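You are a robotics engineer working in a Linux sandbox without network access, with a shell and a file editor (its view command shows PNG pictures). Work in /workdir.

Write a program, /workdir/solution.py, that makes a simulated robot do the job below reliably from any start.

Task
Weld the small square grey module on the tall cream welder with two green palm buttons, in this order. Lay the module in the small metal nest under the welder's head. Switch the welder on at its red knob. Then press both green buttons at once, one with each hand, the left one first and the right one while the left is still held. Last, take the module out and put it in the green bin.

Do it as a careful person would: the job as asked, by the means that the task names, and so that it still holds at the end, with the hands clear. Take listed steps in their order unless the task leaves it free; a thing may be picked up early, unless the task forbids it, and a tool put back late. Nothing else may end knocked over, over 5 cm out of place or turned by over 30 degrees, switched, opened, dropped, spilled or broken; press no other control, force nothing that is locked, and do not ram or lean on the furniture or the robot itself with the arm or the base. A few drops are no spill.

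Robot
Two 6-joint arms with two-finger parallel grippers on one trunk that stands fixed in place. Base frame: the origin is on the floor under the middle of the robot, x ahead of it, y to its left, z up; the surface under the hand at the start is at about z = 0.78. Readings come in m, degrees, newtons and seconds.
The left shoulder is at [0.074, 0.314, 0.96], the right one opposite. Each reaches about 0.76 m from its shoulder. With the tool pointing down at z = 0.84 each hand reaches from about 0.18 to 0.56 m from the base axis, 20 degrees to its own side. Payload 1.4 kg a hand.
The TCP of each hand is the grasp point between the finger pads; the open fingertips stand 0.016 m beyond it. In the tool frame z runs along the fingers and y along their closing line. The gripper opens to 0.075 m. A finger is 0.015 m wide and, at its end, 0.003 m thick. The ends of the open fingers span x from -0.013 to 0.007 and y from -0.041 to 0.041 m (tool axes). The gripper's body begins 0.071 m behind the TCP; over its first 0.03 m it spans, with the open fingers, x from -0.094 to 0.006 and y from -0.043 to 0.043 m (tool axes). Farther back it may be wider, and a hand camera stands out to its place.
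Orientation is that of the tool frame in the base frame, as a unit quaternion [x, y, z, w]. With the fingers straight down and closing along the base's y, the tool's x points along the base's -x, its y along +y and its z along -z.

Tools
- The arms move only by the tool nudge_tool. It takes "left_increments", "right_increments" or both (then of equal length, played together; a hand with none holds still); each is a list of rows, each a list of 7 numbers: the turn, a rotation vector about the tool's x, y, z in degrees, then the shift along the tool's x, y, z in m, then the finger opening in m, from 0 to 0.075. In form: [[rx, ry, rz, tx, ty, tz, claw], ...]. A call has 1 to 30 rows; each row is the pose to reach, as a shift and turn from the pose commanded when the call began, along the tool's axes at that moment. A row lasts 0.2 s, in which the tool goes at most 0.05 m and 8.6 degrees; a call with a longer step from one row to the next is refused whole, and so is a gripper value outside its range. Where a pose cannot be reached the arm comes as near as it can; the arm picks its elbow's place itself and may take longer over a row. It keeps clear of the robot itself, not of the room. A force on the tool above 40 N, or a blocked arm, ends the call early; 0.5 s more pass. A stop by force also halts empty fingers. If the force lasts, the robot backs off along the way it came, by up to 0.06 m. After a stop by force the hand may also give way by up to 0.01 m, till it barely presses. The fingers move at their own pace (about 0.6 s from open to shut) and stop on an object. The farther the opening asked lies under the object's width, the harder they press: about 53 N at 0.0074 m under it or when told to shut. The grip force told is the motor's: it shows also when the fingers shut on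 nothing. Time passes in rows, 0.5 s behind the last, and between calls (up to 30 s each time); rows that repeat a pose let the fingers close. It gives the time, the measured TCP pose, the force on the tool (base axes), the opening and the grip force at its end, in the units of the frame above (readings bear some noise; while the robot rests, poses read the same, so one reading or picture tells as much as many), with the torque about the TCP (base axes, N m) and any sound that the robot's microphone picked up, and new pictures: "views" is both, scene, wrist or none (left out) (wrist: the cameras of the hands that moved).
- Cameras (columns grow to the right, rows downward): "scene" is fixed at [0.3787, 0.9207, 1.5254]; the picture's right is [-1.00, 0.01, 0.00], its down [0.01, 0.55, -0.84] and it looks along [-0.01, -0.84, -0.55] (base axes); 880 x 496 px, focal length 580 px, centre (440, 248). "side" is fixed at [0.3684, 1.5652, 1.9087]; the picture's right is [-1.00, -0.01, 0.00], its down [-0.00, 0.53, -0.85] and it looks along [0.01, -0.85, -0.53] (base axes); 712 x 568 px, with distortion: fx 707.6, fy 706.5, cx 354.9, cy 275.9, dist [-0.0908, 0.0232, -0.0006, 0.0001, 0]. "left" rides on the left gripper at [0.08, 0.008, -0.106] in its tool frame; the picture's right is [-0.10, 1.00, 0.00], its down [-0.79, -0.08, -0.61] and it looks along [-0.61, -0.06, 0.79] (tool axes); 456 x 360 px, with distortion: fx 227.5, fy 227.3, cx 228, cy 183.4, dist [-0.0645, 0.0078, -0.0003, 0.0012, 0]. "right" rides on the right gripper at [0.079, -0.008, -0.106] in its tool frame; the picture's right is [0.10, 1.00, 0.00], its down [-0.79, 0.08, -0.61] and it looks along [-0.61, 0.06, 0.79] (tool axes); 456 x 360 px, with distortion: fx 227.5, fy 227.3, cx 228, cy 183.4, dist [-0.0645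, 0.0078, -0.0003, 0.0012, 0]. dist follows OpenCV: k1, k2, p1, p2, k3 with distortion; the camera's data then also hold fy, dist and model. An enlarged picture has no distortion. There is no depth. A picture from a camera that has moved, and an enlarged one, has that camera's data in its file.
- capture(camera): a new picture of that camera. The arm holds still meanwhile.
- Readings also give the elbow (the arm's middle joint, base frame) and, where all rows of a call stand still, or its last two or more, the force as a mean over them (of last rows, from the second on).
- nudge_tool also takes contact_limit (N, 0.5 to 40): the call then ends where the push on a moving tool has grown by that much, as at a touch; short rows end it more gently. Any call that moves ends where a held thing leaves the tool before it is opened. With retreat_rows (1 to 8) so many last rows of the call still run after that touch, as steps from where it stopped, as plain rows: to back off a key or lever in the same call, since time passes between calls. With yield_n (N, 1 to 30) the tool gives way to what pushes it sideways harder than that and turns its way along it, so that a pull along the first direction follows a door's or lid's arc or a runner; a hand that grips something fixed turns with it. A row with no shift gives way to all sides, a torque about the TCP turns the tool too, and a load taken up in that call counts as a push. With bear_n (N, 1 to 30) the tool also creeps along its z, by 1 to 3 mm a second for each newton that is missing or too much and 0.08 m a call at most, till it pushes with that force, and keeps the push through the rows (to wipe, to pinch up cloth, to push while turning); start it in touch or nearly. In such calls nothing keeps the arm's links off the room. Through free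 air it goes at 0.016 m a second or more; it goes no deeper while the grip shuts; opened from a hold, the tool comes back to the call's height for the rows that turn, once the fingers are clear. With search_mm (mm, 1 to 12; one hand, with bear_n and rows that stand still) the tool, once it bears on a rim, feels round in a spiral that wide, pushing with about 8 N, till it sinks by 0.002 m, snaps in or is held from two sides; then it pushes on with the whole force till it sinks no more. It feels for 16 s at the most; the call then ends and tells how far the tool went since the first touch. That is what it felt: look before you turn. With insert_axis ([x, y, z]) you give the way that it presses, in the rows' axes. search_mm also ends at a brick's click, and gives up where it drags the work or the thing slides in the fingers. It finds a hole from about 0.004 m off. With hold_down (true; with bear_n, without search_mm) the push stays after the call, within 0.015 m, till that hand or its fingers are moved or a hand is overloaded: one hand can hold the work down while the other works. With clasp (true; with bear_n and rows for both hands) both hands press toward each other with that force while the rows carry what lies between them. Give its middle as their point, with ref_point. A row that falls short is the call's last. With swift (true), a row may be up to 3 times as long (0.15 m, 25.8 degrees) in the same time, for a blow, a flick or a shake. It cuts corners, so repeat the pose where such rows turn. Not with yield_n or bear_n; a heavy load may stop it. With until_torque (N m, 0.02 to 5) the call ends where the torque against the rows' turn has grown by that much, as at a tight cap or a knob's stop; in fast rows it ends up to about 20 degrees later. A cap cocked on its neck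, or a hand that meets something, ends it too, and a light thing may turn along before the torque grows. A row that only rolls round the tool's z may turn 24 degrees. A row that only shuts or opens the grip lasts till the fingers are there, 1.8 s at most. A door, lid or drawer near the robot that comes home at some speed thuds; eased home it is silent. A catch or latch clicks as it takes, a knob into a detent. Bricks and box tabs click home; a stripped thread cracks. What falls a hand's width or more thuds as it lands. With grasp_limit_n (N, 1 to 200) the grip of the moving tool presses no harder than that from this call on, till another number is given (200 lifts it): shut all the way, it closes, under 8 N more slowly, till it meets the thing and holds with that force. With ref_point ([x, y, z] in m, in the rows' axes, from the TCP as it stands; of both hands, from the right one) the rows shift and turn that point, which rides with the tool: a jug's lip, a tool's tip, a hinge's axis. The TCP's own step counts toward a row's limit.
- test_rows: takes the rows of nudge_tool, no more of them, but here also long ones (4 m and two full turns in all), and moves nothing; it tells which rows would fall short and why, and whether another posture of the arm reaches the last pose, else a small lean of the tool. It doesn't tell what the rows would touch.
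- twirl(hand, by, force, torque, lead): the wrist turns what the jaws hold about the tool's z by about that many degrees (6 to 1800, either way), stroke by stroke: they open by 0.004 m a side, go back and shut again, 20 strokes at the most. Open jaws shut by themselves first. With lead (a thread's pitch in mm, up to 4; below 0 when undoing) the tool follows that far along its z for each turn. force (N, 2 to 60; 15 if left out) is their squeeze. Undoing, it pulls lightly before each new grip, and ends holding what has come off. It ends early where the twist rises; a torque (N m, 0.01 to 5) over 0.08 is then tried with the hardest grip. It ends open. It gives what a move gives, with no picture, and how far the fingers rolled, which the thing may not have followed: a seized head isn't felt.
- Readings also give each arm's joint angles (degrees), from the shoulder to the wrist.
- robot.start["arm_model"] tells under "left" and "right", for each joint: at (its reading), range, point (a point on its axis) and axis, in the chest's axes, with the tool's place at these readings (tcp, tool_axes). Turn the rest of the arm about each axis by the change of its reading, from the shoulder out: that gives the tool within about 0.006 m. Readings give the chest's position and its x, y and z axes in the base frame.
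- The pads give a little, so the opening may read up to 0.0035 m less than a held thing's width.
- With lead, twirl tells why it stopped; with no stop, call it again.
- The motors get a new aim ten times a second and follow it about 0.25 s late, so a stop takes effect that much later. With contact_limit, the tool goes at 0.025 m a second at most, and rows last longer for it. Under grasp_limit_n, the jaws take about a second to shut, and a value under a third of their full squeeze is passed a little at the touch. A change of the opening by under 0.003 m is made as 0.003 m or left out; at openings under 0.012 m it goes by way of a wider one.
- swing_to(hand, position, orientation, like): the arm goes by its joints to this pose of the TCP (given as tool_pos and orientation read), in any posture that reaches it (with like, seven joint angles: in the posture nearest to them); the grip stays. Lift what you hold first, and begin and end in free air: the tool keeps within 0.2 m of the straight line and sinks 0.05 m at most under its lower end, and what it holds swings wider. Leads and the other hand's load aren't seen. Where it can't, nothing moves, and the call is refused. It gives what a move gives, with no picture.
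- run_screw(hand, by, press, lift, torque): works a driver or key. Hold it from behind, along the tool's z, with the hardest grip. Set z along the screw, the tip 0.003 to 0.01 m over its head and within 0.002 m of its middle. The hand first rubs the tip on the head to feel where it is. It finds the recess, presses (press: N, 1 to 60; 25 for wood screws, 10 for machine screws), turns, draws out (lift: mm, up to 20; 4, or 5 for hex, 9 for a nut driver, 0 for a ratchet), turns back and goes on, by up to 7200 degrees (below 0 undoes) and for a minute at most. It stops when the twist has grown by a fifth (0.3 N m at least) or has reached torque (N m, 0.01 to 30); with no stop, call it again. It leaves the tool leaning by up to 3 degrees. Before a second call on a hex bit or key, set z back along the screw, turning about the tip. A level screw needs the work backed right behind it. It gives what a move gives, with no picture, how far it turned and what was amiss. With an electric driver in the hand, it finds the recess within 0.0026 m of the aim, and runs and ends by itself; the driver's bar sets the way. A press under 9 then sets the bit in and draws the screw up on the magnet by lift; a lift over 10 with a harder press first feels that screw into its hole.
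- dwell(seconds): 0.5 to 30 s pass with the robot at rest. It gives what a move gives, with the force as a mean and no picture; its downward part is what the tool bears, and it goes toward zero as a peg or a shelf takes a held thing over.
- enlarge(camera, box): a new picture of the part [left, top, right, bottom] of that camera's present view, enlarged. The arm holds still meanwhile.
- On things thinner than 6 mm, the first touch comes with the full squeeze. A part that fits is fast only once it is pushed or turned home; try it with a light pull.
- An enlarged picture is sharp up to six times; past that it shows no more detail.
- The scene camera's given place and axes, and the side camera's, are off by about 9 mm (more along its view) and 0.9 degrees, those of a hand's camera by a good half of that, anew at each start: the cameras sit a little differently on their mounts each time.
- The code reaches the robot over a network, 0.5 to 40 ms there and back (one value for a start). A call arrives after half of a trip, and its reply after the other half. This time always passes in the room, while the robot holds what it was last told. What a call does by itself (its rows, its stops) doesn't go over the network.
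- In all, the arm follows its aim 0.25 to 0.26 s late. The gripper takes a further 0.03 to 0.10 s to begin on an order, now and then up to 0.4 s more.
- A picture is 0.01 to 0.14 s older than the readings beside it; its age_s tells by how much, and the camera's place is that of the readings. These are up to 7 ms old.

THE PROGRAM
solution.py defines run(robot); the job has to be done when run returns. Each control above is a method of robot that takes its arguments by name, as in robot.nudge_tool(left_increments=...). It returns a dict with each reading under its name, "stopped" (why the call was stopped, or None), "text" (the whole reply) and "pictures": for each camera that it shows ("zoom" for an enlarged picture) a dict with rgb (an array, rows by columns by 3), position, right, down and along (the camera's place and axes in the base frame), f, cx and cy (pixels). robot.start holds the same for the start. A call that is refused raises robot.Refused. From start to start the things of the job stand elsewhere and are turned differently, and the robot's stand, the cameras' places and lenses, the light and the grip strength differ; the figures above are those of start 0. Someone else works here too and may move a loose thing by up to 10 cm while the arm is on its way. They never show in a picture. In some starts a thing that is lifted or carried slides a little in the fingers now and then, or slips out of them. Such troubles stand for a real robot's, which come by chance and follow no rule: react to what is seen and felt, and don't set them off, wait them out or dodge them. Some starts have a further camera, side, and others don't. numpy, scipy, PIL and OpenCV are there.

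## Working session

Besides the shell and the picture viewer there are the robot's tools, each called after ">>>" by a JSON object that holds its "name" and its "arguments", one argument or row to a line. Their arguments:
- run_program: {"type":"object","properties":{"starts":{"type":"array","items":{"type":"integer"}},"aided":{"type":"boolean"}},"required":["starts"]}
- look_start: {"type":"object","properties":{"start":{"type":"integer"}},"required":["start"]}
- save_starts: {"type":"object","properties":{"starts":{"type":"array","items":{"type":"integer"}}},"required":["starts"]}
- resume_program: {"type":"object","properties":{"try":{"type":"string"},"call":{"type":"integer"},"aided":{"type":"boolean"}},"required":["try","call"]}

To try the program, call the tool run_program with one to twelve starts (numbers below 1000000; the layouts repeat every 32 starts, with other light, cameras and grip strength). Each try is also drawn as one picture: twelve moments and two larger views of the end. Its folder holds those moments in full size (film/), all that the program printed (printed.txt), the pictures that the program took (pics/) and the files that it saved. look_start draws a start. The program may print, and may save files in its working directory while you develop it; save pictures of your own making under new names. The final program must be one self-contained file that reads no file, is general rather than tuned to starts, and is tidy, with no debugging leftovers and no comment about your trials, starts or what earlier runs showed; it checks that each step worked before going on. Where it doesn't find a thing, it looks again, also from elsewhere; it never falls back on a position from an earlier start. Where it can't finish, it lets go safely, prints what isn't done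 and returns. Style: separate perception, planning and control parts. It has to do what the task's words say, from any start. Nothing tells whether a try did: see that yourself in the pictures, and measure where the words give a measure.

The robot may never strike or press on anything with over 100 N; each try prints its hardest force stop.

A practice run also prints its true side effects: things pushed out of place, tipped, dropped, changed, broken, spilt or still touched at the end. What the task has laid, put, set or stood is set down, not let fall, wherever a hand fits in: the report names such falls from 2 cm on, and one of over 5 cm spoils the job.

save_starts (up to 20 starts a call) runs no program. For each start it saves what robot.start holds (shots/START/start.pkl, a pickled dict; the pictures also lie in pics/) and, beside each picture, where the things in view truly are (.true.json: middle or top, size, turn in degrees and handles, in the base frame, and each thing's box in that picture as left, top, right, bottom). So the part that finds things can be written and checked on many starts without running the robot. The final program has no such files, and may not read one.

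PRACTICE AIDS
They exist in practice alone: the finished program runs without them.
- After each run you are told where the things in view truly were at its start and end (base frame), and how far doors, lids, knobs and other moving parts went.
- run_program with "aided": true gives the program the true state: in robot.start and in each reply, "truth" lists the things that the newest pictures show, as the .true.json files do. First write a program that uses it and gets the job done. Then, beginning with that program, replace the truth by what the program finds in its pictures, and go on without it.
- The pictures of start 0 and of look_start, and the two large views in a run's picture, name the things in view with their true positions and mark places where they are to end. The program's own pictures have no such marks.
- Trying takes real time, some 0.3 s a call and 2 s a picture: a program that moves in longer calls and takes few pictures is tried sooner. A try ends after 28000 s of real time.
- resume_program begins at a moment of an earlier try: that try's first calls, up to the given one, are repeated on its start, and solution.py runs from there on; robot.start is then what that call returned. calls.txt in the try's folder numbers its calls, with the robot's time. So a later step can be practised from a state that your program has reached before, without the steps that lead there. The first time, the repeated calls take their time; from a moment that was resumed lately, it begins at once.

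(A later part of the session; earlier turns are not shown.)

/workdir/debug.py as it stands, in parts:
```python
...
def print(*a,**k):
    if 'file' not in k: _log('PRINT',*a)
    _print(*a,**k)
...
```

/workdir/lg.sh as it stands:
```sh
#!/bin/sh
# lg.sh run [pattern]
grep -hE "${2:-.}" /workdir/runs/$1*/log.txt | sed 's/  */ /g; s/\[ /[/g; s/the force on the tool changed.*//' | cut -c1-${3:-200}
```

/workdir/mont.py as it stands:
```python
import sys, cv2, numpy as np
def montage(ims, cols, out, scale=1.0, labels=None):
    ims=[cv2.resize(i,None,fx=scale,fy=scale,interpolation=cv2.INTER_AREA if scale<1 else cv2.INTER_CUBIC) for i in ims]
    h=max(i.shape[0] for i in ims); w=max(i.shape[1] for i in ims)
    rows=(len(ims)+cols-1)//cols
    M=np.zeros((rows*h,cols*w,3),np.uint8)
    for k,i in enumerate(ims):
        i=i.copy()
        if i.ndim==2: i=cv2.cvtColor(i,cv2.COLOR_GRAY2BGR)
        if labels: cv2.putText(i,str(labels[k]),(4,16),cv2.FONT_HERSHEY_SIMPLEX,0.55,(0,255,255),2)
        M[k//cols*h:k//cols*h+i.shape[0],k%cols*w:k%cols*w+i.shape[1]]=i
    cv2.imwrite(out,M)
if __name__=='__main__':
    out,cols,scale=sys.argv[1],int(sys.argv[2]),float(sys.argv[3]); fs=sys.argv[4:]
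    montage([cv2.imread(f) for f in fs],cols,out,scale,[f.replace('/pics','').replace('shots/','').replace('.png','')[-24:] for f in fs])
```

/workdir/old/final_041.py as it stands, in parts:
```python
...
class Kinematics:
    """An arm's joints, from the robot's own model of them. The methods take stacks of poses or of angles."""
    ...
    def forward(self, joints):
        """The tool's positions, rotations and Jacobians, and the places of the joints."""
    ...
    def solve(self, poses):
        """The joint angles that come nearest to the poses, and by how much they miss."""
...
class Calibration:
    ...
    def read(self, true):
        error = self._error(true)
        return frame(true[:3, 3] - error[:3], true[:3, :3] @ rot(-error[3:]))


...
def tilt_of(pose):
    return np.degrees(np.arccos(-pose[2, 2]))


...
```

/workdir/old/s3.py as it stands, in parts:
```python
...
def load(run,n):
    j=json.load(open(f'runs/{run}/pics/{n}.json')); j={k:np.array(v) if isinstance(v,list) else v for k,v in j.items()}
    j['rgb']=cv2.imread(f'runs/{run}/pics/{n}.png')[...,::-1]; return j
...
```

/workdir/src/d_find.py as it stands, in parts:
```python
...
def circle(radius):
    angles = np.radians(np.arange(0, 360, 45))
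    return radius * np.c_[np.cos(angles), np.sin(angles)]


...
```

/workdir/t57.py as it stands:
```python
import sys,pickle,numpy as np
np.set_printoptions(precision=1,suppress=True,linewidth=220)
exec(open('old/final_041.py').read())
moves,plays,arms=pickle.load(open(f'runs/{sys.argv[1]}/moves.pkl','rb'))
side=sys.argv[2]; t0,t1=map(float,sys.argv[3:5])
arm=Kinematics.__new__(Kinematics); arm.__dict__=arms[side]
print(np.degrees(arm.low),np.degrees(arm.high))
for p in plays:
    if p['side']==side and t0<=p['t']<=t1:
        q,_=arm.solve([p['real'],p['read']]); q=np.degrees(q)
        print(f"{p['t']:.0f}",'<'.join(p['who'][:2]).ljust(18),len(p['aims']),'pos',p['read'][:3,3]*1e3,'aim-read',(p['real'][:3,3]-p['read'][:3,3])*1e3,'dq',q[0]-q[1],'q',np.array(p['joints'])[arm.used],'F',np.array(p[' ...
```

>>> {"name": "run_program", "arguments": {
  "starts": [153,48,25,14],
  "aided": true
}}

```text
start 153: the program ran to its end; ended at 369 s after 251 calls; force stops 0; side effects: none; picture: runs/044_start153/film.png
truly, at the start (base frame, m): switch module middle [0.519, 0.292, 0.79], turned 123.0 degrees; ultrasonic welder nest top [0.64, 0.0, 0.825], turned -90.0 degrees; ultrasonic welder power switch middle [0.589, 0.0, 1.07], turned to -0.0 degrees (shut 0.0, open 90.0); ultrasonic welder left palm button middle [0.59, 0.115, 0.822], slid to -0.0 (shut 0.0, open 0.004); ultrasonic welder right palm button middle [0.59, -0.115, 0.822], slid to -0.0 (shut 0.0, open 0.004); parts bin middle [0.597, -0.281, 0.81], turned -146.0 degrees; insulating tape middle [0.605, 0.36, 0.789], turned 0.0 degrees; ultrasonic welder tool middle [0.64, 0.0, 0.91], slid to -0.0 (shut 0.0, open 0.012); ultrasonic welder ram middle [0.64, 0.0, 1.008],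 slid to -0.0 (shut 0.0, open 0.06)
truly, at the end (base frame, m): switch module middle [0.584, -0.299, 0.794], turned 49.0 degrees; ultrasonic welder nest top [0.64, 0.0, 0.825], turned -90.0 degrees; ultrasonic welder power switch middle [0.589, 0.0, 1.07], turned to 90.0 degrees (shut 0.0, open 90.0); ultrasonic welder left palm button middle [0.59, 0.115, 0.822], slid to -0.0 (shut 0.0, open 0.004); ultrasonic welder right palm button middle [0.59, -0.115, 0.822], slid to -0.0 (shut 0.0, open 0.004); parts bin middle [0.597, -0.281, 0.81], turned -146.0 degrees; insulating tape middle [0.605, 0.36, 0.789], turned 0.0 degrees
truly, parts that move: ultrasonic welder power switch turns from 0 (shut) to 90 (open) degrees: -0 at the start, -0 to 90 on the way, 90 at the end; ultrasonic welder left palm button slides from 0 (shut) to 4 (open) mm: -0 at the start, -0 to 4 on the way, -0 at the end; ultrasonic welder right palm button slides from 0 (shut) to 4 (open) mm: -0 at the start, -0 to 4 on the way, -0 at the end; ultrasonic welder tool slides from 0 (shut) to 12 (open) mm: -0 at the start, -0 to 0.3 on the way, -0 at the end; ultrasonic welder ram slides from 0 (shut) to 60 (open) mm: -0 at the start, -0 to 3 on the way, -0 at the end
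Trying again: the module isn't where it was.
Trying again: the fingers didn't shut on the module.
Done: lay the module in the nest.
Done: switch the welder on.
Done: press both green buttons.
Done: put the module in the green bin.

start 48: the program ran to its end; ended at 312 s after 219 calls; force stops 0; side effects: none; picture: runs/044_start48/film.png
truly, at the start (base frame, m): switch module middle [0.564, 0.29, 0.79], turned 49.0 degrees; ultrasonic welder nest top [0.64, -0.05, 0.825], turned -90.0 degrees; ultrasonic welder power switch middle [0.589, -0.05, 1.07], turned to -0.0 degrees (shut 0.0, open 90.0); ultrasonic welder left palm button middle [0.59, 0.065, 0.822], slid to -0.0 (shut 0.0, open 0.004); ultrasonic welder right palm button middle [0.59, -0.165, 0.822], slid to -0.0 (shut 0.0, open 0.004); parts bin middle [0.66, -0.33, 0.81], turned -80.0 degrees; insulating tape middle [0.671, 0.31, 0.789], turned 0.0 degrees; ultrasonic welder tool middle [0.64, -0.05, 0.91], slid to -0.0 (shut 0.0, open 0.012); ultrasonic welder ram middle [0.64, -0.05, 1.008], slid to -0.0 (shut 0.0, open 0.06)
truly, at the end (base frame, m): switch module middle [0.672, -0.316, 0.794], turned 10.0 degrees; ultrasonic welder nest top [0.64, -0.05, 0.825], turned -90.0 degrees; ultrasonic welder power switch middle [0.589, -0.05, 1.07], turned to 90.0 degrees (shut 0.0, open 90.0); ultrasonic welder left palm button middle [0.59, 0.065, 0.822], slid to -0.0 (shut 0.0, open 0.004); ultrasonic welder right palm button middle [0.59, -0.165, 0.822], slid to -0.0 (shut 0.0, open 0.004); parts bin middle [0.66, -0.33, 0.81], turned -80.0 degrees
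truly, parts that move: ultrasonic welder power switch turns from 0 (shut) to 90 (open) degrees: -0 at the start, -0 to 90 on the way, 90 at the end; ultrasonic welder left palm button slides from 0 (shut) to 4 (open) mm: -0 at the start, -0 to 4 on the way, -0 at the end; ultrasonic welder right palm button slides from 0 (shut) to 4 (open) mm: -0 at the start, -0 to 4 on the way, -0 at the end; ultrasonic welder tool slides from 0 (shut) to 12 (open) mm: -0 at the start, -0 to 6.8 on the way, -0 at the end; ultrasonic welder ram slides from 0 (shut) to 60 (open) mm: -0 at the start, -0 to 60 on the way, -0 at the end
Done: lay the module in the nest.
Done: switch the welder on.
Done: press both green buttons.
Done: put the module in the green bin.

start 25: the program ran to its end; ended at 290 s after 193 calls; force stops 0; side effects: none; picture: runs/044_start25/film.png
truly, at the start (base frame, m): switch module middle [0.519, 0.292, 0.79], turned 123.0 degrees; ultrasonic welder nest top [0.64, 0.0, 0.825], turned -90.0 degrees; ultrasonic welder power switch middle [0.589, 0.0, 1.07], turned to -0.0 degrees (shut 0.0, open 90.0); ultrasonic welder left palm button middle [0.59, 0.115, 0.822], slid to -0.0 (shut 0.0, open 0.004); ultrasonic welder right palm button middle [0.59, -0.115, 0.822], slid to -0.0 (shut 0.0, open 0.004); parts bin middle [0.597, -0.281, 0.81], turned -146.0 degrees; insulating tape middle [0.605, 0.36, 0.789], turned 0.0 degrees; ultrasonic welder tool middle [0.64, 0.0, 0.91], slid to -0.0 (shut 0.0, open 0.012); ultrasonic welder ram middle [0.64, 0.0, 1.008], slid to -0.0 (shut 0.0, open 0.06)
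truly, at the end (base frame, m): switch module middle [0.593, -0.309, 0.794], turned 50.0 degrees; ultrasonic welder nest top [0.64, 0.0, 0.825], turned -90.0 degrees; ultrasonic welder power switch middle [0.589, 0.0, 1.07], turned to 90.0 degrees (shut 0.0, open 90.0); ultrasonic welder left palm button middle [0.59, 0.115, 0.822], slid to -0.0 (shut 0.0, open 0.004); ultrasonic welder right palm button middle [0.59, -0.115, 0.822], slid to -0.0 (shut 0.0, open 0.004); parts bin middle [0.597, -0.281, 0.81], turned -146.0 degrees; insulating tape middle [0.605, 0.36, 0.789], turned 0.0 degrees
truly, parts that move: ultrasonic welder power switch turns from 0 (shut) to 90 (open) degrees: -0 at the start, -0 to 90 on the way, 90 at the end; ultrasonic welder left palm button slides from 0 (shut) to 4 (open) mm: -0 at the start, -0 to 4 on the way, -0 at the end; ultrasonic welder right palm button slides from 0 (shut) to 4 (open) mm: -0 at the start, -0 to 4 on the way, -0 at the end; ultrasonic welder tool slides from 0 (shut) to 12 (open) mm: -0 at the start, -0 to 6.8 on the way, -0 at the end; ultrasonic welder ram slides from 0 (shut) to 60 (open) mm: -0 at the start, -0 to 60 on the way, -0 at the end
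Done: lay the module in the nest.
Done: switch the welder on.
Done: press both green buttons.
Done: put the module in the green bin.

start 14: the program ran to its end; ended at 376 s after 261 calls; force stops 1, the hardest at 46 N; side effects: none; picture: runs/044_start14/film.png
truly, at the start (base frame, m): switch module middle [0.588, 0.388, 0.79], turned 94.0 degrees; ultrasonic welder nest top [0.64, 0.1, 0.825], turned -90.0 degrees; ultrasonic welder power switch middle [0.589, 0.1, 1.07], turned to -0.0 degrees (shut 0.0, open 90.0); ultrasonic welder left palm button middle [0.59, 0.215, 0.822], slid to -0.0 (shut 0.0, open 0.004); ultrasonic welder right palm button middle [0.59, -0.015, 0.822], slid to -0.0 (shut 0.0, open 0.004); parts bin middle [0.755, -0.2, 0.81], turned 0.0 degrees; cross screwdriver middle [0.6, -0.63, 0.795], turned 15.0 degrees; insulating tape middle [0.715, 0.46, 0.789], turned 0.0 degrees
truly, at the end (base frame, m): switch module middle [0.742, -0.2, 0.794], turned 90.0 degrees; ultrasonic welder nest top [0.64, 0.1, 0.825], turned -90.0 degrees; ultrasonic welder power switch middle [0.589, 0.1, 1.07], turned to 90.0 degrees (shut 0.0, open 90.0); ultrasonic welder left palm button middle [0.59, 0.215, 0.822], slid to -0.0 (shut 0.0, open 0.004); ultrasonic welder right palm button middle [0.59, -0.015, 0.822], slid to -0.0 (shut 0.0, open 0.004); parts bin middle [0.755, -0.2, 0.81], turned 0.0 degrees; cross screwdriver middle [0.6, -0.63, 0.795], turned 15.0 degrees
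truly, parts that move: ultrasonic welder power switch turns from 0 (shut) to 90 (open) degrees: -0 at the start, -0 to 90 on the way, 90 at the end; ultrasonic welder left palm button slides from 0 (shut) to 4 (open) mm: -0 at the start, -0 to 4 on the way, -0 at the end; ultrasonic welder right palm button slides from 0 (shut) to 4 (open) mm: -0 at the start, -0 to 4 on the way, -0 at the end; ultrasonic welder tool slides from 0 (shut) to 12 (open) mm: -0 at the start, -0 to -0 on the way, -0 at the end; ultrasonic welder ram slides from 0 (shut) to 60 (open) mm: -0 at the start, -0 to 10 on the way, -0 at the end; screw station power switch turns from 0 (shut) to 90 (open) degrees: -0 at the start, -0 to -0 on the way, -0 at the end
Done: lay the module in the nest.
Done: switch the welder on.
Done: press both green buttons.
Trying again: the right hand was held up on its way.
Done: put the module in the green bin.
```

```bash
cd /workdir && ./lg.sh 044_start14 '.' 170 | awk '/Done: press both/{f=1} f' | sed -n '22,75p'; echo; ./lg.sh 044_start153 '.' 170 | awk '/PLAN/{f=1} /Done: lay/{f=0} f' | head -60
```

```text
[168 234] reach<draw_back left read+ [-1. 0.5 30.8] miss [0. 0.9 -6.4]
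[169 235] correct left read+ [0.2 -2.6 7.4] miss [0.2 -1.7 1. ] 0.4
[170 236] opening left 0.075 -> 0.0751
[171 239] visit<inspect_module left read+ [-32.5 21.8 41.9] miss [1.8 1. 0.5]
[174 240] f35 fit_welder sup 0.56 n 96 [-2.3 4.8 -1.3 0.1 0.4 0.5]
[174 240] f36 fit_welder sup 0.61 n 98 [0.1 5.3 -1.4 0.9 1.4 0.5]
[174 240] f37 fit_face_up sup 0.97 n 506 at [-132.7 -198.1 -43.6] -0.2 tilt 0.3 err [1.3 1.9 1.4] -0.2 true [-134. -200. -45.] 0.0 tilt 0
[174 240] PLAN right tilt 25 yaw -0 -> [115.6 -309.6 -28. ] -0 cost 3.1 edge -0.21799999999999997 room 33.2 10.200000000000001
[175 250] go<rest left read+ [-154. 492.9 122.5] miss [-1. 0.5 -2.3]
[176 253] visit<<genexpr> right read+ [202. 285.9 -159.3] miss [2.2 1. 0.7]
[179 254] f38 fit_welder sup 0.81 n 144 [3.7 -0.7 -8.5 -0.7 1.3 -0.6]
[179 254] f39 fit_face_up sup 0.86 n 569 at [-133.6 -199. -44.8] 0.1 tilt 0.5 err [0.4 1. 0.2] 0.1 true [-134. -200. -45.] 0.0 tilt 0
[180 256] reach<take right read+ [-0.9 -0.1 -3.1] miss [0.1 0.9 0.3]
[183 259] feel right short 1.5 miss [0.4 0.1 1.5] rot [-0. -0. 0.1] TRUE [-134. -200. -45.] yaw 0 tilt 0
[184 261] opening right 0.0 -> 0.0511
[185 263] reach<draw_back right read+ [-2.9 -1.3 34.2] miss [-2.9 -0.9 -1.8]
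[188 268] go<over_bin right read+ [241.7 -112.5 76.8] miss [2. -2.3 7.3]
[190 269] f40 fit_bin sup 0.95 n 226 at [121.6 -307.2 -41.6] -1.0 tilt 0.6 err [6.6 -7.2 3.4] -1.0 true [115. -300. -45.] 0.0 tilt 0
[191 271] PRINT Trying again: the right hand was held up on its way.
[193 274] TEXT right hand out of reach, approached as far as the arm can: row 10 (row 10: the arm is stretched; short by 0.003 m and 3.0 degrees)
[196 281] STOPPED stopped in row 4 (right hand): the force on the tool passed its limit at 46 N (the readings are from after the stop); the commanded pose is now the meas
[197 286] go<put right read+ [-80.3 29.6 21.8] miss [-1.5 -1.1 -4.4]
[198 286] reach<set_down right read+ [0.5 0.3 1.4] miss [-1. -0.8 -3. ]
[201 290] feel right short 25.5 miss [1.6 1.4 25.5] rot [-0.5 -0.7 -0.2] TRUE [-140. -199. -45.] yaw -14 tilt 38
[203 293] go<put right read+ [1.4 37.6 12.4] miss [0.1 -1.5 -2.2]
[204 293] reach<set_down right read+ [1.2 3.3 4.8] miss [1.3 1.8 2.6]
[207 298] feel right short 25.9 miss [3.3 0.2 25.8] rot [-0.5 -1.2 0.3] TRUE [-139. -161. -45.] yaw 1 tilt 38
[209 300] feel right short 26.1 miss [2.4 1.1 26. ] rot [-0.6 -1.3 0.3] TRUE [-139. -161. -45.] yaw 1 tilt 38
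[211 302] opening right 0.064 -> 0.064
[213 305] opening right 0.075 -> 0.0751
[215 308] visit<survey_at right read+ [-102.3 -20.6 142.1] miss [-0.4 0.1 -5.9]
[217 308] f41 fit_welder sup 0.71 n 93 [-1.1 0.2 -1.7 -0.1 0.2 0.1]
[217 308] f42 fit_bin sup 1.00 n 64 at [119.7 -299.9 -47.4] 0.1 tilt 0.4 err [4.7 0.1 -2.4] 0.1 true [115. -300. -45.] 0.0 tilt 0
[217 308] f43 fit_face_up sup 0.91 n 118 at [-148.1 -160. -44. ] 0.7 tilt 0.4 err [1.9 1. 1. ] -0.3 true [-150. -161. -45.] 1.0 tilt 0
[217 308] f44 fit_face_up sup 0.53 n 159 at [-244. -57.9 -45.1] 0.5 tilt 0.1 err [-94. 103.1 -0.1] -0.5 true [-150. -161. -45.] 1.0 tilt 0
[218 313] visit<survey_at right read+ [176.8 -150.1 -20.5] miss [1. 0.8 0.7]
[220 314] f45 fit_welder sup 0.80 n 49 [9.5 -5.2 -3.6 -0.7 -0.6 -0.9]
[220 314] f46 fit_bin sup 0.99 n 146 at [118.6 -300.8 -45. ] 0.6 tilt 0.4 err [3.6 -0.8 0. ] 0.6 true [115. -300. -45.] 0.0 tilt 0
[221 318] visit<inspect_module right read+ [-140.6 162. -73.9] miss [-2.7 -0.9 -4.4]
[224 319] f47 fit_welder sup 0.68 n 74 [-0. 0.2 -0.5 0.1 -0. -0. ]
[224 319] f48 fit_face_up sup 0.93 n 502 at [-148.8 -159.3 -44.1] 0.5 tilt 0.5 err [1.2 1.7 0.9] -0.5 true [-150. -161. -45.] 1.0 tilt 0
[224 319] PLAN right tilt 52 yaw 1 -> [100.6 -301. -41. ] 1 cost 3.1 edge -0.21799999999999997 room 35.2 8.0
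[225 326] visit<<genexpr> right read+ [50.7 14.5 -34.1] miss [0.3 0.4 1. ]
[228 327] f49 fit_welder sup 0.85 n 144 [1.4 1.6 1.2 0.4 0.2 -0.1]
[228 327] f50 fit_face_up sup 0.80 n 541 at [-151.9 -159.8 -44.1] 0.2 tilt 0.4 err [-1.9 1.2 0.9] -0.8 true [-150. -161. -45.] 1.0 tilt 0
[229 329] reach<take right read+ [-1.4 0.3 -0.1] miss [0.9 -0.7 -0.7]
[232 332] feel right short 1.6 miss [-0.3 -1. 1.6] rot [-0.1 -0.2 0.2] TRUE [-150. -161. -45.] yaw 1 tilt 0
[233 334] opening right 0.0 -> 0.0511
[234 335] reach<draw_back right read+ [-1.3 -1.4 36.4] miss [-1.3 -1.8 0.3]
[236 340] go<over_bin right read+ [253.2 -144.1 57. ] miss [-0.7 -1.4 0.6]
[238 342] f51 fit_bin sup 0.99 n 182 at [118.2 -304.7 -40.5] 0.1 tilt 0.6 err [3.2 -4.7 4.5] 0.1 true [115. -300. -45.] 0.0 tilt 0
[240 344] reach<set_down right read+ [-1.7 -2.5 -9.2] miss [-1.9 -0.3 -8.5]
[243 347] correct right read+ [2. 0.2 11.2] miss [0.1 -0.1 2.7] 0.2
[248 358] feel right short 17.2 miss [5.1 0.6 17. ] rot [-0.2 -1.8 0.2] TRUE [101. -300. -41.] yaw 0 tilt 1

[37 49] PLAN left tilt 67 yaw 33 -> [0. 0. 0.] -0 cost 2.5 edge -0.20399999999999996 room 26.3 9.299999999999999
[38 53] visit<<genexpr> left read+ [45.5 -4.8 -42.3] miss [-1.7 -0. -2.3]
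[41 54] f15 fit_welder sup 0.00 n 0 [0. -0. 0. 0. 0. 0.]
[41 54] f16 fit_welder sup 0.00 n 0 [0. -0. 0. 0. 0. 0.]
[41 54] f17 fit_face_up sup 0.11 n 553 at [-130.5 292.2 -46.8] 34.4 tilt 0.2 err [9.5 65.2 -1.8] 3.4 true [-140. 227. -45.] 31.0 tilt 0
[42 55] visit<<genexpr> left read+ [-17.9 -0.5 31.1] miss [0.5 -0.6 -1.1]
[45 56] f18 fit_welder sup 0.00 n 0 [0. -0. -0. 0. 0. 0.]
[45 56] f19 fit_welder sup 0.00 n 0 [0. -0. -0. 0. 0. 0.]
[45 56] f20 fit_face_up sup 0.11 n 518 at [-115. 300.5 -46.3] 35.7 tilt 0.3 err [25. 73.5 -1.3] 4.7 true [-140. 227. -45.] 31.0 tilt 0
[46 59] visit<<genexpr> left read+ [-29.6 5.2 10.2] miss [0.6 1. -0.7]
[49 60] f21 fit_welder sup 0.80 n 220 [1.3 1.4 -1.4 0.1 0.2 0.2]
[49 60] f22 fit_face_up sup 0.09 n 480 at [-99.6 307.6 -43.6] 41.6 tilt 0.0 err [40.4 80.6 1.4] 10.6 true [-140. 227. -45.] 31.0 tilt 0
[49 60] PRINT Trying again: the module isn't where it was.
[51 62] opening left 0.075 -> 0.0749
[53 64] visit<survey_at left read+ [-53.4 0.2 91.3] miss [-1. -0. 0.6]
[55 66] f23 fit_welder sup 0.74 n 177 [-1.1 -0.7 -0.6 0.1 -0.1 -0.2]
[55 66] f24 fit_face_up sup 0.96 n 120 at [-139.1 226.4 -42.9] 31.0 tilt 0.4 err [0.9 -0.6 2.1] 0.0 true [-140. 227. -45.] 31.0 tilt 0
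[56 69] go<rest left read+ [-107.8 103.7 30.8] miss [-0.9 -0.9 2.1]
[57 71] visit<survey_at right read+ [190.5 119.2 -26.3] miss [-0.7 -1.2 0.9]
[59 72] f25 fit_welder sup 0.73 n 209 [0.9 2.9 3.4 0.2 -0.4 -0. ]
[59 72] f26 fit_bin sup 0.67 n 257 at [-41.4 -281.7 -46.1] 33.3 tilt 0.9 err [1.6 -0.7 -1.1] -0.7 true [-43. -281. -45.] 34.0 tilt 0
[61 77] visit<survey_at right read+ [72.4 12.1 7.8] miss [3.6 -0.4 8.2]
[63 78] f27 fit_welder sup 0.77 n 172 [3.6 0.9 3. 0.2 -0.2 -0.3]
[63 78] f28 fit_bin sup 0.97 n 184 at [-28.9 -283.3 -54.4] 34.5 tilt 1.5 err [14.1 -2.3 -9.4] 0.5 true [-43. -281. -45.] 34.0 tilt 0
[64 84] go<rest right read+ [-263. -131.4 21.5] miss [-0.4 0.2 -0.1]
[65 86] visit<inspect_module left read+ [145.9 -164.9 -126.9] miss [1.2 0.1 -0.4]
[68 87] f29 fit_welder sup 0.71 n 84 [-0.9 -0.9 -0.2 0.1 -0. -0.2]
[68 87] f30 fit_face_up sup 0.89 n 500 at [-138.9 226.1 -43.4] 31.3 tilt 0.4 err [1.1 -0.9 1.6] 0.3 true [-140. 227. -45.] 31.0 tilt 0
[68 87] PLAN right tilt 67 yaw 31 -> [0. 0. 0.] -0 cost 2.5 edge -0.20399999999999996 room 27.5 9.299999999999999
[69 92] go<rest left read+ [-145.1 166. 125.6] miss [-0.1 0. 0.7]
[71 100] visit<<genexpr> right read+ [146.5 573.7 -137.7] miss [-1.2 0.1 3. ]
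[74 100] f31 fit_welder sup 0.81 n 27 [-2.5 -9.1 2.8 -0.5 -0.2 -1.1]
[74 100] f32 fit_face_up sup 0.94 n 491 at [-132.7 219.8 -41.3] 31.5 tilt 0.9 err [7.3 -7.2 3.7] 0.5 true [-140. 227. -45.] 31.0 tilt 0
[75 104] go<hover right read+ [43. 35.4 -30.3] miss [-1.8 -1.5 -4.6]
[78 104] f33 fit_welder sup 0.37 n 60 [-0.2 -1.6 -9.9 0.7 0.7 -0.1]
[78 104] f34 fit_welder sup 0.47 n 59 [-1.2 -4.3 -11.1 0.7 0.9 -0.4]
[79 105] reach<take right read+ [-0.1 0.4 0.9] miss [-2.2 -1.4 -4.9]
[80 106] correct right read+ [3.3 3.5 7.2] miss [1.1 2.1 2.3] 0.2
[81 107] correct right read+ [-0.2 -0.1 0.7] miss [0.9 2. 3. ] 0.3
[82 108] correct right read+ [-1.3 -2.6 -5. ] miss [-0.4 -0.6 -2. ] 0.2
[83 109] correct right read+ [-0.3 0. -0.4] miss [-0.7 -0.6 -2.4] 0.2
[86 112] feel right short 2.0 miss [1.6 0.3 2.1] rot [0.1 -0.2 0.1] TRUE [-140. 227. -45.] yaw 31 tilt 0
[87 115] opening right 0.0 -> 0.0
[87 115] PRINT Trying again: the fingers didn't shut on the module.
[89 118] opening right 0.075 -> 0.0749
[91 124] go<rest right read+ [-194.5 -608.8 193.8] miss [-1.8 2.3 -2.7]
[92 126] visit<survey_at left read+ [50.6 -163.8 43.8] miss [-0.8 -0.2 -2.2]
[94 127] f35 fit_welder sup 0.70 n 96 [0.6 1.7 -1.1 -0. 0.2 0.3]
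[94 127] f36 fit_bin sup 0.98 n 105 at [-33.1 -296. -54.1] 33.2 tilt 0.8 err [9.9 -15. -9.1] -0.8 true [-43. -281. -45.] 34.0 tilt 0
[94 127] f37 fit_face_up sup 0.99 n 98 at [-144.9 240.7 -43.6] 23.7 tilt 0.2 err [2.1 0.7 1.4] -0.3 true [-147. 240. -45.] 24.0 tilt 0
[94 127] f38 fit_face_up sup 0.31 n 106 at [-243.6 133.8 -44.7] -0.9 tilt 0.1 err [-96.6 -106.2 0.3] -24.9 true [-147. 240. -45.] 24.0 tilt 0
[94 127] f39 fit_face_up sup 0.58 n 33 at [-63.9 -136.3 -45.4] -0.6 tilt 0.0 err [83.1 -376.3 -0.4] -24.6 true [-147. 240. -45.] 24.0 tilt 0
[95 132] visit<inspect_module left read+ [86.6 11. -167.7] miss [-0.2 0.2 0.2]
[98 133] f40 fit_welder sup 0.76 n 87 [1.6 2.2 -1.3 0.1 0.2 0.3]
[98 133] f41 fit_face_up sup 0.90 n 503 at [-146.2 240.1 -44.7] 23.8 tilt 0.7 err [0.8 0.1 0.3] -0.2 true [-147. 240. -45.] 24.0 tilt 0
[98 133] PLAN left tilt 67 yaw 24 -> [0. 0. 0.] -0 cost 2.4 edge -0.20399999999999996 room 27.5 9.299999999999999
[99 137] visit<<genexpr> left read+ [48.6 -7.7 -39.2] miss [0.2 -1.2 1.5]
[102 138] f42 fit_welder sup 0.81 n 37 [0.2 0.2 -5.6 0.5 0.4 0. ]
[102 138] f43 fit_face_up sup 0.83 n 545 at [-143.9 240.4 -43. ] 23.8 tilt 1.0 err [3.1 0.4 2. ] -0.2 true [-147. 240. -45.] 24.0 tilt 0
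[103 141] hover<take left read+ [-7.6 -2.9 -2.5] miss [-0.2 -0.1 -0.4]
```

```bash
cd /workdir && python3 t57.py 044_start14 right 262 290; python3 t57.py 044_start14 right 338 362; ls runs/044_start14/film
```

```text
[-148.  -88.   15.  -88.    2. -118.] [173. 118. 175.  88. 178. 118.]
263 move<_p            4 pos [499.5 -95.2 841.3] aim-read [ 4.8  2.1 11.8] dq [-0.  -0.7 -1.2  0.7  0.  -0.2] q [26.  39.1 84.8 31.9 98.9 22.9] F [-0.5 -1.  -2.7]
266 move<_p            14 pos [ 740.4 -207.9  917.4] aim-read [ 1.7 -0.8 -3. ] dq [-0.1  0.6 -0.5 -0.3 -0.2 -0.2] q [ 8.6 63.6 38.5 20.7 94.6  4.2] F [-17.9  -1.9  -1.6]
271 move<_p            2 pos [ 727.7 -202.6  895.2] aim-read [ 4.9  1.4 22.6] dq [ 0.1 -1.8  0.4 -1.6  0.3  0.2] q [ 9.4 62.2 44.4 19.1 95.8  5. ] F [ 7.   0.9 -1.7]
272 relax<park         1 pos [ 725.2 -203.1  893.5] aim-read [2.6 0.6 5.5] dq [ 0.  -0.1 -0.5 -0.3  0.2  0.2] q [ 9.4 61.9 44.9 19.5 95.7  4.9] F [ 8.1  1.4 -0.1]
274 move<_p            25 pos [ 715.4 -205.4  861.9] aim-read [18.3  0.8 40.3] dq [-1.2 19.8 -4.2 47.4 -3.7  2.3] q [ 9.1 78.2 14.2 43.3 95.   5.6] F [ 1.7 -0.5 -5.1]
276 relax<park         3 pos [ 719.4 -210.3  833.1] aim-read [-4.1  4.  29.9] dq [ -0.3  16.9 -54.5  57.3  -2.1   3.3] q [  9.4  59.1  72.8 -16.1  97.1   2.3] F [12.8  1.9 -5.6]
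280 move<_p            20 pos [ 568.7 -127.9  812.3] aim-read [-68.2  -5.9  26.7] dq [ -1.9  -4.2 -20.3  56.9 -11.2   6.2] q [ 23.2  40.2 111.  -28.5 108.   12.6] F [-11.5  -1.9  17.7]
281 relax<park         5 pos [ 582.  -125.2  816.9] aim-read [ 0.3 -0.2  2.2] dq [-0.  -0.3 -0.   0.2  0.1 -0. ] q [ 24.4  43.6 113.3 -43.2 112.    8.7] F [-1.  -0.3  3.4]
286 move<_p            17 pos [501.7 -95.6 838.7] aim-read [0.6 3.3 3.5] dq [ 0.5  0.6 -1.9  1.9  0.9  0.9] q [ 26.6  40.6  82.7  35.  104.1  37.3] F [-2.9 -2.2 -0.4]
286 move<_p            1 pos [502.2 -95.3 840.1] aim-read [1.4 2.2 4.5] dq [ 0.6  0.2 -1.4  1.3  1.5  0.9] q [ 26.7  40.9  81.7  36.1 104.5  37.6] F [-1.7 -2.   0.3]
288 feel<_f            7 pos [501.9 -95.2 827.9] aim-read [-1.3  0.4 -7.7] dq [ 0.6  1.2 -0.3  0.   1.5  0.8] q [ 26.7  41.3  84.   32.6 104.5  37.6] F [2.4 2.1 5.5]
[-148.  -88.   15.  -88.    2. -118.] [173. 118. 175.  88. 178. 118.]
340 move<_p            18 pos [ 732.8 -199.1  898.6] aim-read [ 0.1 -0.5 10.2] dq [ 0.2 -1.   0.1  0.2  0.8 -0.7] q [ 9.4 66.4 34.7 25.5 95.1  5.2] F [-11.7  -2.   -1.1]
343 move<_p            1 pos [ 731.3 -201.6  890. ] aim-read [ 2.1 -1.2 27.5] dq [ 0.3 -2.8  0.9 -0.7  1.5 -0.5] q [ 9.3 66.2 36.7 24.3 95.4  5.2] F [12.8  2.2  0.5]
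345 correct<_cor       2 pos [ 732.9 -201.6  899.8] aim-read [ 1.9 -0.9 26.2] dq [ 0.3 -2.6  0.8 -0.8  1.6 -0.4] q [ 9.3 65.3 37.  23.9 95.4  4.9] F [-5.2  0.  -2.7]
350 feel<_f            9 pos [ 731.5 -202.1  877.9] aim-read [ 2.6 -0.7 21.9] dq [ 0.3 -1.8 -0.2  0.   1.3 -0.5] q [ 9.3 64.8 43.2 18.1 95.4  4.9] F [8.3 0.7 0.3]
352 feel<_f            9 pos [ 733.7 -201.2  859.3] aim-read [-1.6 -0.7  2.9] dq [ 0.2 -1.   1.4 -0.6  1.  -0.3] q [ 9.3 66.  45.3 14.2 95.3  4.9] F [9.  1.9 0.5]
355 feel<_f            11 pos [ 731.8 -200.9  833.1] aim-read [-0.3 -0.7  4.5] dq [ 0.2 -0.6  0.4 -0.   1.2 -0. ] q [ 9.3 67.  49.2  9.5 95.2  5. ] F [-2.1 -0.7  0.1]
358 feel<_f            11 pos [ 735.  -200.6  819.5] aim-read [-3.9 -1.9 -6.5] dq [0.2 0.  0.8 0.2 1.3 0. ] q [ 9.4 68.4 50.5  5.5 95.4  5.1] F [-3.4 -0.1  2.4]
358 relax<release      1 pos [ 734.5 -200.   820.6] aim-read [ 2.  -1.1 14.8] dq [ 0.2 -1.5  0.5 -0.2  1.1 -0.3] q [ 9.4 68.3 50.5  5.8 95.4  5. ] F [-10.6  -2.   -0.6]
360 set_opening<_s     3 pos [ 736.9 -200.3  823.7] aim-read [-0.4 -0.8 11.7] dq [ 0.3 -1.5  0.7  0.3  1.2 -0.4] q [ 9.4 68.3 50.3  5.3 95.3  5.1] F [-4.9 -1.1  0.6]
00_0s.png
01_24s.png
02_49s.png
03_66s.png
04_88s.png
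05_117s.png
06_153s.png
07_174s.png
08_211s.png
09_250s.png
10_313s.png
11_376s.png
```

```bash
cd /workdir && cat > t61.py <<'E'
import sys,pickle,numpy as np
np.set_printoptions(precision=1,suppress=True,linewidth=220)
exec(open('old/final_041.py').read())
moves,plays,arms=pickle.load(open(f'runs/{sys.argv[1]}/moves.pkl','rb'))
side=sys.argv[2]; t0,t1=map(float,sys.argv[3:5])
arm=Kinematics.__new__(Kinematics); arm.__dict__=arms[side]
for p in plays:
    if p['side']==side and t0<=p['t']<=t1:
        print(f"{p['t']:.1f}",'<'.join(p['who'][:4]),'r0',p['r0'][:3,3]*1e3,f"{tilt_of(p['r0']):.1f}",'read',p['read'][:3,3]*1e3,f"{tilt_of(p['read']):.1f}",np.array(p['joints'])[arm.used])
        q=np.degrees(arm.solve(p['aims'])[0])
        for a,b in list(zip(p['aims'],q))[-int(sys.argv[5]):]: print('      ',a[:3,3]*1e3,f'{tilt_of(a):.1f}',b)
E
python3 t61.py 044_start14 right 265 277 4;python3 t61.py 044_start14 right 339 346 3; sed -n 185,197p runs/044_start14/calls.txt
```

```text
266.1 move<_p<go<over_bin r0 [499.5 -95.2 841.3] 25.6 read [ 740.4 -207.9  917.4] 57.3 [ 8.6 63.6 38.5 20.7 94.6  4.2]
       [ 715.7 -196.2  914.3] 54.0 [10.  57.9 47.9 20.4 95.3  5.3]
       [ 728.9 -202.4  914.4] 55.7 [ 9.2 60.7 43.6 20.1 94.8  4.6]
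       [ 742.1 -208.7  914.4] 57.4 [ 8.4 64.1 38.4 20.2 94.4  3.9]
       [ 742.1 -208.7  914.4] 57.4 [ 8.4 64.1 38.4 20.2 94.4  3.9]
271.1 move<_p<reach<set_down r0 [ 741.2 -207.7  918.1] 57.4 read [ 727.7 -202.6  895.2] 54.5 [ 9.4 62.2 44.4 19.1 95.8  5. ]
       [ 736.9 -203.8  921.4] 57.8 [ 9.1 61.5 41.9 18.9 95.5  4.9]
       [ 732.6 -201.2  917.8] 57.5 [ 9.5 60.2 45.1 17.4 96.   5.2]
271.9 relax<park<let_go<bring r0 [ 727.7 -202.6  895.2] 54.5 read [ 725.2 -203.1  893.5] 53.9 [ 9.4 61.9 44.9 19.5 95.7  4.9]
       [ 727.8 -202.5  899. ] 54.8 [ 9.4 61.7 44.6 19.1 95.9  5.1]
274.4 move<_p<reach<draw_back r0 [ 725.2 -203.1  893.5] 53.9 read [ 715.4 -205.4  861.9] 44.7 [ 9.1 78.2 14.2 43.3 95.   5.6]
       [ 730.8 -204.6  899.5] 34.5 [ 8.3 90.4 15.  88.  92.7  7.2]
       [ 731.8 -204.6  900.4] 31.8 [ 8.1 92.2 15.  88.  92.2  7.4]
       [ 732.8 -204.6  901.3] 29.1 [ 8.  93.9 15.  88.  91.8  7.6]
       [ 733.7 -204.6  902.2] 26.4 [ 7.9 95.5 15.  88.  91.3  7.8]
275.6 relax<park<let_go<bring r0 [ 715.4 -205.4  861.9] 44.7 read [ 719.4 -210.3  833.1] 64.4 [  9.4  59.1  72.8 -16.1  97.1   2.3]
       [ 727.6 -205.2  889.2] 32.4 [ 8.2 91.7 15.  88.  92.5  7.1]
       [ 721.4 -205.8  876.1] 38.5 [ 8.6 85.5 15.  64.2 93.8  6.4]
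       [ 715.3 -206.3  863. ] 44.6 [ 9.  76.  18.3 41.3 95.   5.7]
339.5 move<_p<go<over_bin r0 [479.7 -55.  841.9] 53.2 read [ 732.8 -199.1  898.6] 53.5 [ 9.4 66.4 34.7 25.5 95.1  5.2]
       [ 724.6 -194.8  908.7] 54.3 [10.3 61.5 42.4 22.1 96.6  5. ]
       [ 732.9 -199.6  908.8] 54.3 [ 9.7 65.3 35.2 25.5 96.1  4.6]
       [ 732.9 -199.6  908.8] 54.3 [ 9.7 65.3 35.2 25.5 96.1  4.6]
343.4 move<_p<reach<set_down r0 [ 733.  -199.1  899. ] 53.5 read [ 731.3 -201.6  890. ] 52.9 [ 9.3 66.2 36.7 24.3 95.4  5.2]
       [ 733.4 -202.8  917.5] 55.5 [ 9.6 63.5 37.5 23.8 96.9  4.6]
345.4 correct<_cor<reach<set_down r0 [ 731.3 -201.6  889.8] 52.9 read [ 732.9 -201.6  899.8] 54.0 [ 9.3 65.3 37.  23.9 95.4  4.9]
       [ 734.1 -202.6  921.8] 56.1 [ 9.6 63.  37.8 23.4 96.9  4.6]
       [ 734.8 -202.5  926. ] 56.6 [ 9.6 62.6 38.  23.  96.9  4.5]
185 262.6 s nudge_tool
186 266.1 s nudge_tool
187 267.1 s dwell
188 268.1 s dwell
189 269.1 s dwell
190 269.2 s capture
191 271.1 s nudge_tool
192 271.9 s nudge_tool
193 274.4 s nudge_tool
194 275.6 s nudge_tool
195 280.2 s nudge_tool
196 281.4 s nudge_tool
197 285.5 s nudge_tool
```

```bash
cd /workdir && cat > t62.py <<'E'
import sys,pickle,glob,numpy as np
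exec(open('old/final_041.py').read())
D=[]
for f in sorted(glob.glob('runs/0[34]*/moves.pkl')):
    try: moves,plays,arms=pickle.load(open(f,'rb'))
    except Exception: continue
    run=f.split('/')[1]
    if not plays or 'joints' not in plays[0]: continue
    for s in arms:
        arm=Kinematics.__new__(Kinematics); arm.__dict__=arms[s]
        P=[p for p in plays if p['side']==s]
        for i,p in enumerate(P):
            if p['stopped']: break
            if p['who'][0]!='move': continue
            if i+1<len(P) and P[i+1]['who'][0]=='move' and len(p['aims'])==30: continue
            read=P[i+1]['r0'] if i+1<len(P) else p['read']
            q,miss=arm.solve([p['r0'],read,*p['aims']])
            if miss.max()>0.001: continue
            aim=q[-1]; now=q[1]; path=np.vstack([q[0],q[2:]])
            # travel of the aim since its last reversal
            trav=np.zeros(6)
            for j in range(6):
                d=np.diff(path[:,j]); sg=0; tot=0
                for x in d[::-1]:
                    if abs(x)<1e-4: continue
                    if sg==0: sg=np.sign(x)
                    if np.sign(x)!=sg: break
                    tot+=x
                trav[j]=tot
            pos,R,J,org=arm.forward(now[None])
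            D.append(dict(run=run,side=s,dq=np.degrees(aim-now),trav=np.degrees(trav),q=np.degrees(now),held=p['held'],pos=pos[0],R=R[0],J=J[0],org=org[0],ax=J[0,3:].T,t=p['t']))
pickle.dump(D,open('tmp/fric.pkl','wb')); print(len(D),len({d['run'] for d in D}))
E
python3 t62.py; python3 -c "import matplotlib; print(matplotlib.__version__)"
```

```text
1765 38Traceback (most recent call last):
  File "<string>", line 1, in <module>
    import matplotlib; print(matplotlib.__version__)
    ^^^^^^^^^^^^^^^^^
ModuleNotFoundError: No module named 'matplotlib'
```

```bash
cd /workdir && cat > t63.py <<'E'
import pickle,numpy as np,cv2
from mont import montage
D=pickle.load(open('tmp/fric.pkl','rb'))
runs=[r for r in sorted({d['run'] for d in D}) if r[:3] in('035','042','044','037')][:24]
ims=[]
import sys; j=int(sys.argv[1])
for r in runs:
  for s in ('right',) if len(sys.argv)>2 else ('left',):
    im=np.full((200,260,3),255,np.uint8)
    X=lambda x:int((x-0.1)/0.65*260); Y=lambda y:int(100-y*30)
    for y in (-2,-1,0,1,2): cv2.line(im,(0,Y(y)),(260,Y(y)),(200,200,200) if y else (120,120,120))
    for x in (.2,.3,.4,.5,.6,.7): cv2.line(im,(X(x),0),(X(x),200),(220,220,220))
    for d in D:
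        if d['run']==r and d['side']==s and abs(d['trav'][j])>3:
            reach=np.hypot(*(d['org'][3]-d['org'][1])[:2])*0.5+0.5*np.hypot(*(d['pos']-d['org'][1])[:2])
            cv2.circle(im,(X(reach),Y(d['dq'][j])),3,(0,0,255) if d['trav'][j]>0 else (255,0,0),-1 if d['held'] else 1)
    cv2.putText(im,r,(2,12),0,0.45,(0,0,0)); ims.append(im)
montage(ims,6,'tmp/m.png')
E
python3 t63.py 1 r; cp tmp/m.png tmp/m1.png; python3 t63.py 1
```

```text
(no output)
```

View /workdir/tmp/m1.png

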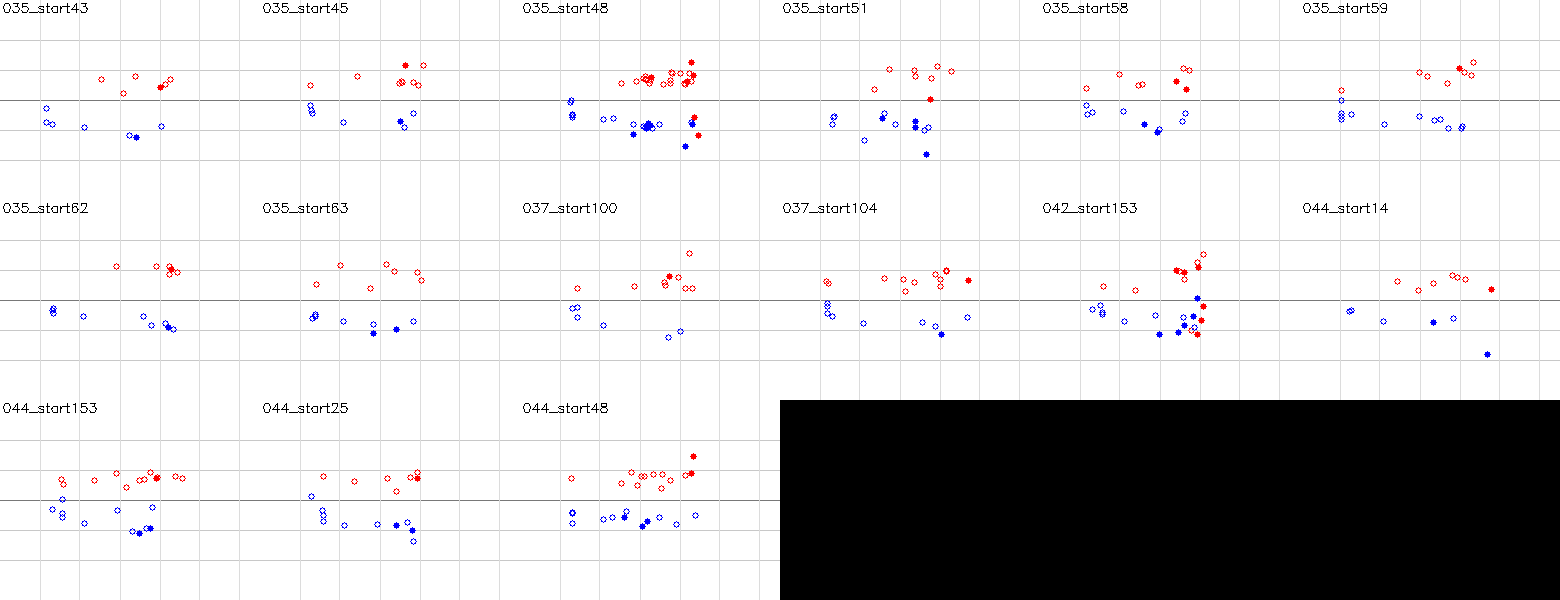

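```bash
cd /workdir && cat > t64.py <<'E'
import pickle,numpy as np
np.set_printoptions(precision=2,suppress=True,linewidth=200)
D=pickle.load(open('tmp/fric.pkl','rb'))
old=[0.2,0.56,0.4,0.32,0.25,0.25]
def loads(d):
    lift=d['J'][2]   # dz of the tcp per radian of each joint
    wrist=np.array([np.cross(d['ax'][j],d['org'][4]-d['org'][j])[2] for j in range(6)])
    return lift,wrist
for j in range(6):
    S=[d for d in D if abs(d['trav'][j])>3 and d['q'][2]>42]
    y=np.array([d['dq'][j] for d in S]); s=np.sign([d['trav'][j] for d in S]); h=np.array([d['held'] for d in S],float)
    L=np.array([loads(d)[0][j] for d in S]); W=np.array([loads(d)[1][j] for d in S])
    print('joint',j+1,len(S),'old rms',np.std(y-s*old[j]).round(2),'lift range',np.percentile(L,[5,50,95]))
    for name,X in (('const',[s]),('tcp',[s,s*abs(L)]),('tcp+sag',[s,s*abs(L),L,L*h]),('wrist',[s,s*abs(W),L,L*h]),('both',[s,s*abs(L),s*abs(W),L,L*h,s*h])):
        X=np.array(X).T; w=np.ones(len(y))
        for _ in range(5):
            c=np.linalg.lstsq(X*w[:,None],y*w,rcond=None)[0]; r=y-X@c; w=1/np.sqrt(1+(r/0.5)**2)
        print('   ',name,c,'rms',r.std().round(2),'p95',np.percentile(abs(r),95).round(2))
E
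python3 t64.py
```

```text
joint 1 1057 old rms 0.15 lift range [0. 0. 0.]
    const [0.2] rms 0.15 p95 0.29
    tcp [0.2 0. ] rms 0.15 p95 0.29
    tcp+sag [0.2 0.  0.  0. ] rms 0.15 p95 0.29
    wrist [0.2 0.  0.  0. ] rms 0.15 p95 0.29
    both [ 0.21  0.    0.    0.    0.   -0.01] rms 0.15 p95 0.29
joint 2 1292 old rms 0.33 lift range [-0.58 -0.44 -0.24]
    const [0.66] rms 0.31 p95 0.56
    tcp [0.16 1.19] rms 0.28 p95 0.49
    tcp+sag [0.09 1.36 0.11 0.21] rms 0.27 p95 0.47
    wrist [-0.13  1.97  0.1   0.23] rms 0.26 p95 0.46
    both [-0.1   0.21  1.66  0.09  0.24  0.06] rms 0.26 p95 0.45
joint 3 1166 old rms 0.79 lift range [-0.4  -0.32 -0.21]
    const [0.45] rms 0.79 p95 1.04
    tcp [0.32 0.43] rms 0.79 p95 1.03
    tcp+sag [0.35 0.22 0.42 0.26] rms 0.78 p95 0.9
    wrist [ 0.49 -0.23  0.43  0.26] rms 0.78 p95 0.92
    both [ 0.42  0.22 -0.26  0.43  0.23  0.01] rms 0.78 p95 0.9
joint 4 1395 old rms 1.59 lift range [-0.19 -0.08  0.04]
    const [0.36] rms 1.59 p95 0.79
    tcp [0.32 0.48] rms 1.59 p95 0.78
    tcp+sag [ 0.3   1.06 -0.11  2.58] rms 1.6 p95 0.76
    wrist [ 0.03  5.33 -0.07  2.52] rms 1.6 p95 0.75
    both [ 0.02  0.01  5.58 -0.09  2.35 -0.06] rms 1.59 p95 0.74
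joint 5 956 old rms 0.31 lift range [-0.04  0.    0.05]
    const [0.35] rms 0.3 p95 0.39
    tcp [0.29 3.54] rms 0.29 p95 0.39
    tcp+sag [0.3  1.97 0.86 2.34] rms 0.29 p95 0.38
    wrist [0.32 0.   2.08 2.3 ] rms 0.29 p95 0.38
    both [0.3  1.3  0.   1.41 1.77 0.06] rms 0.29 p95 0.37
joint 6 997 old rms 0.45 lift range [-0.  0.  0.]
    const [0.29] rms 0.44 p95 0.41
    tcp [ 0.29 -0.25] rms 0.44 p95 0.41
    tcp+sag [  0.29  -1.57 -13.76  16.54] rms 0.44 p95 0.41
    wrist [  0.27   3.99 -13.62  18.42] rms 0.44 p95 0.41
    both [  0.27  -8.37   5.29 -13.71  13.22  -0.05] rms 0.44 p95 0.41
```

```bash
cd /workdir && cat > solution.py <<'E'
def run(robot):
    print(robot.start['text'][:1500])
E
```

```text
(no output)
```

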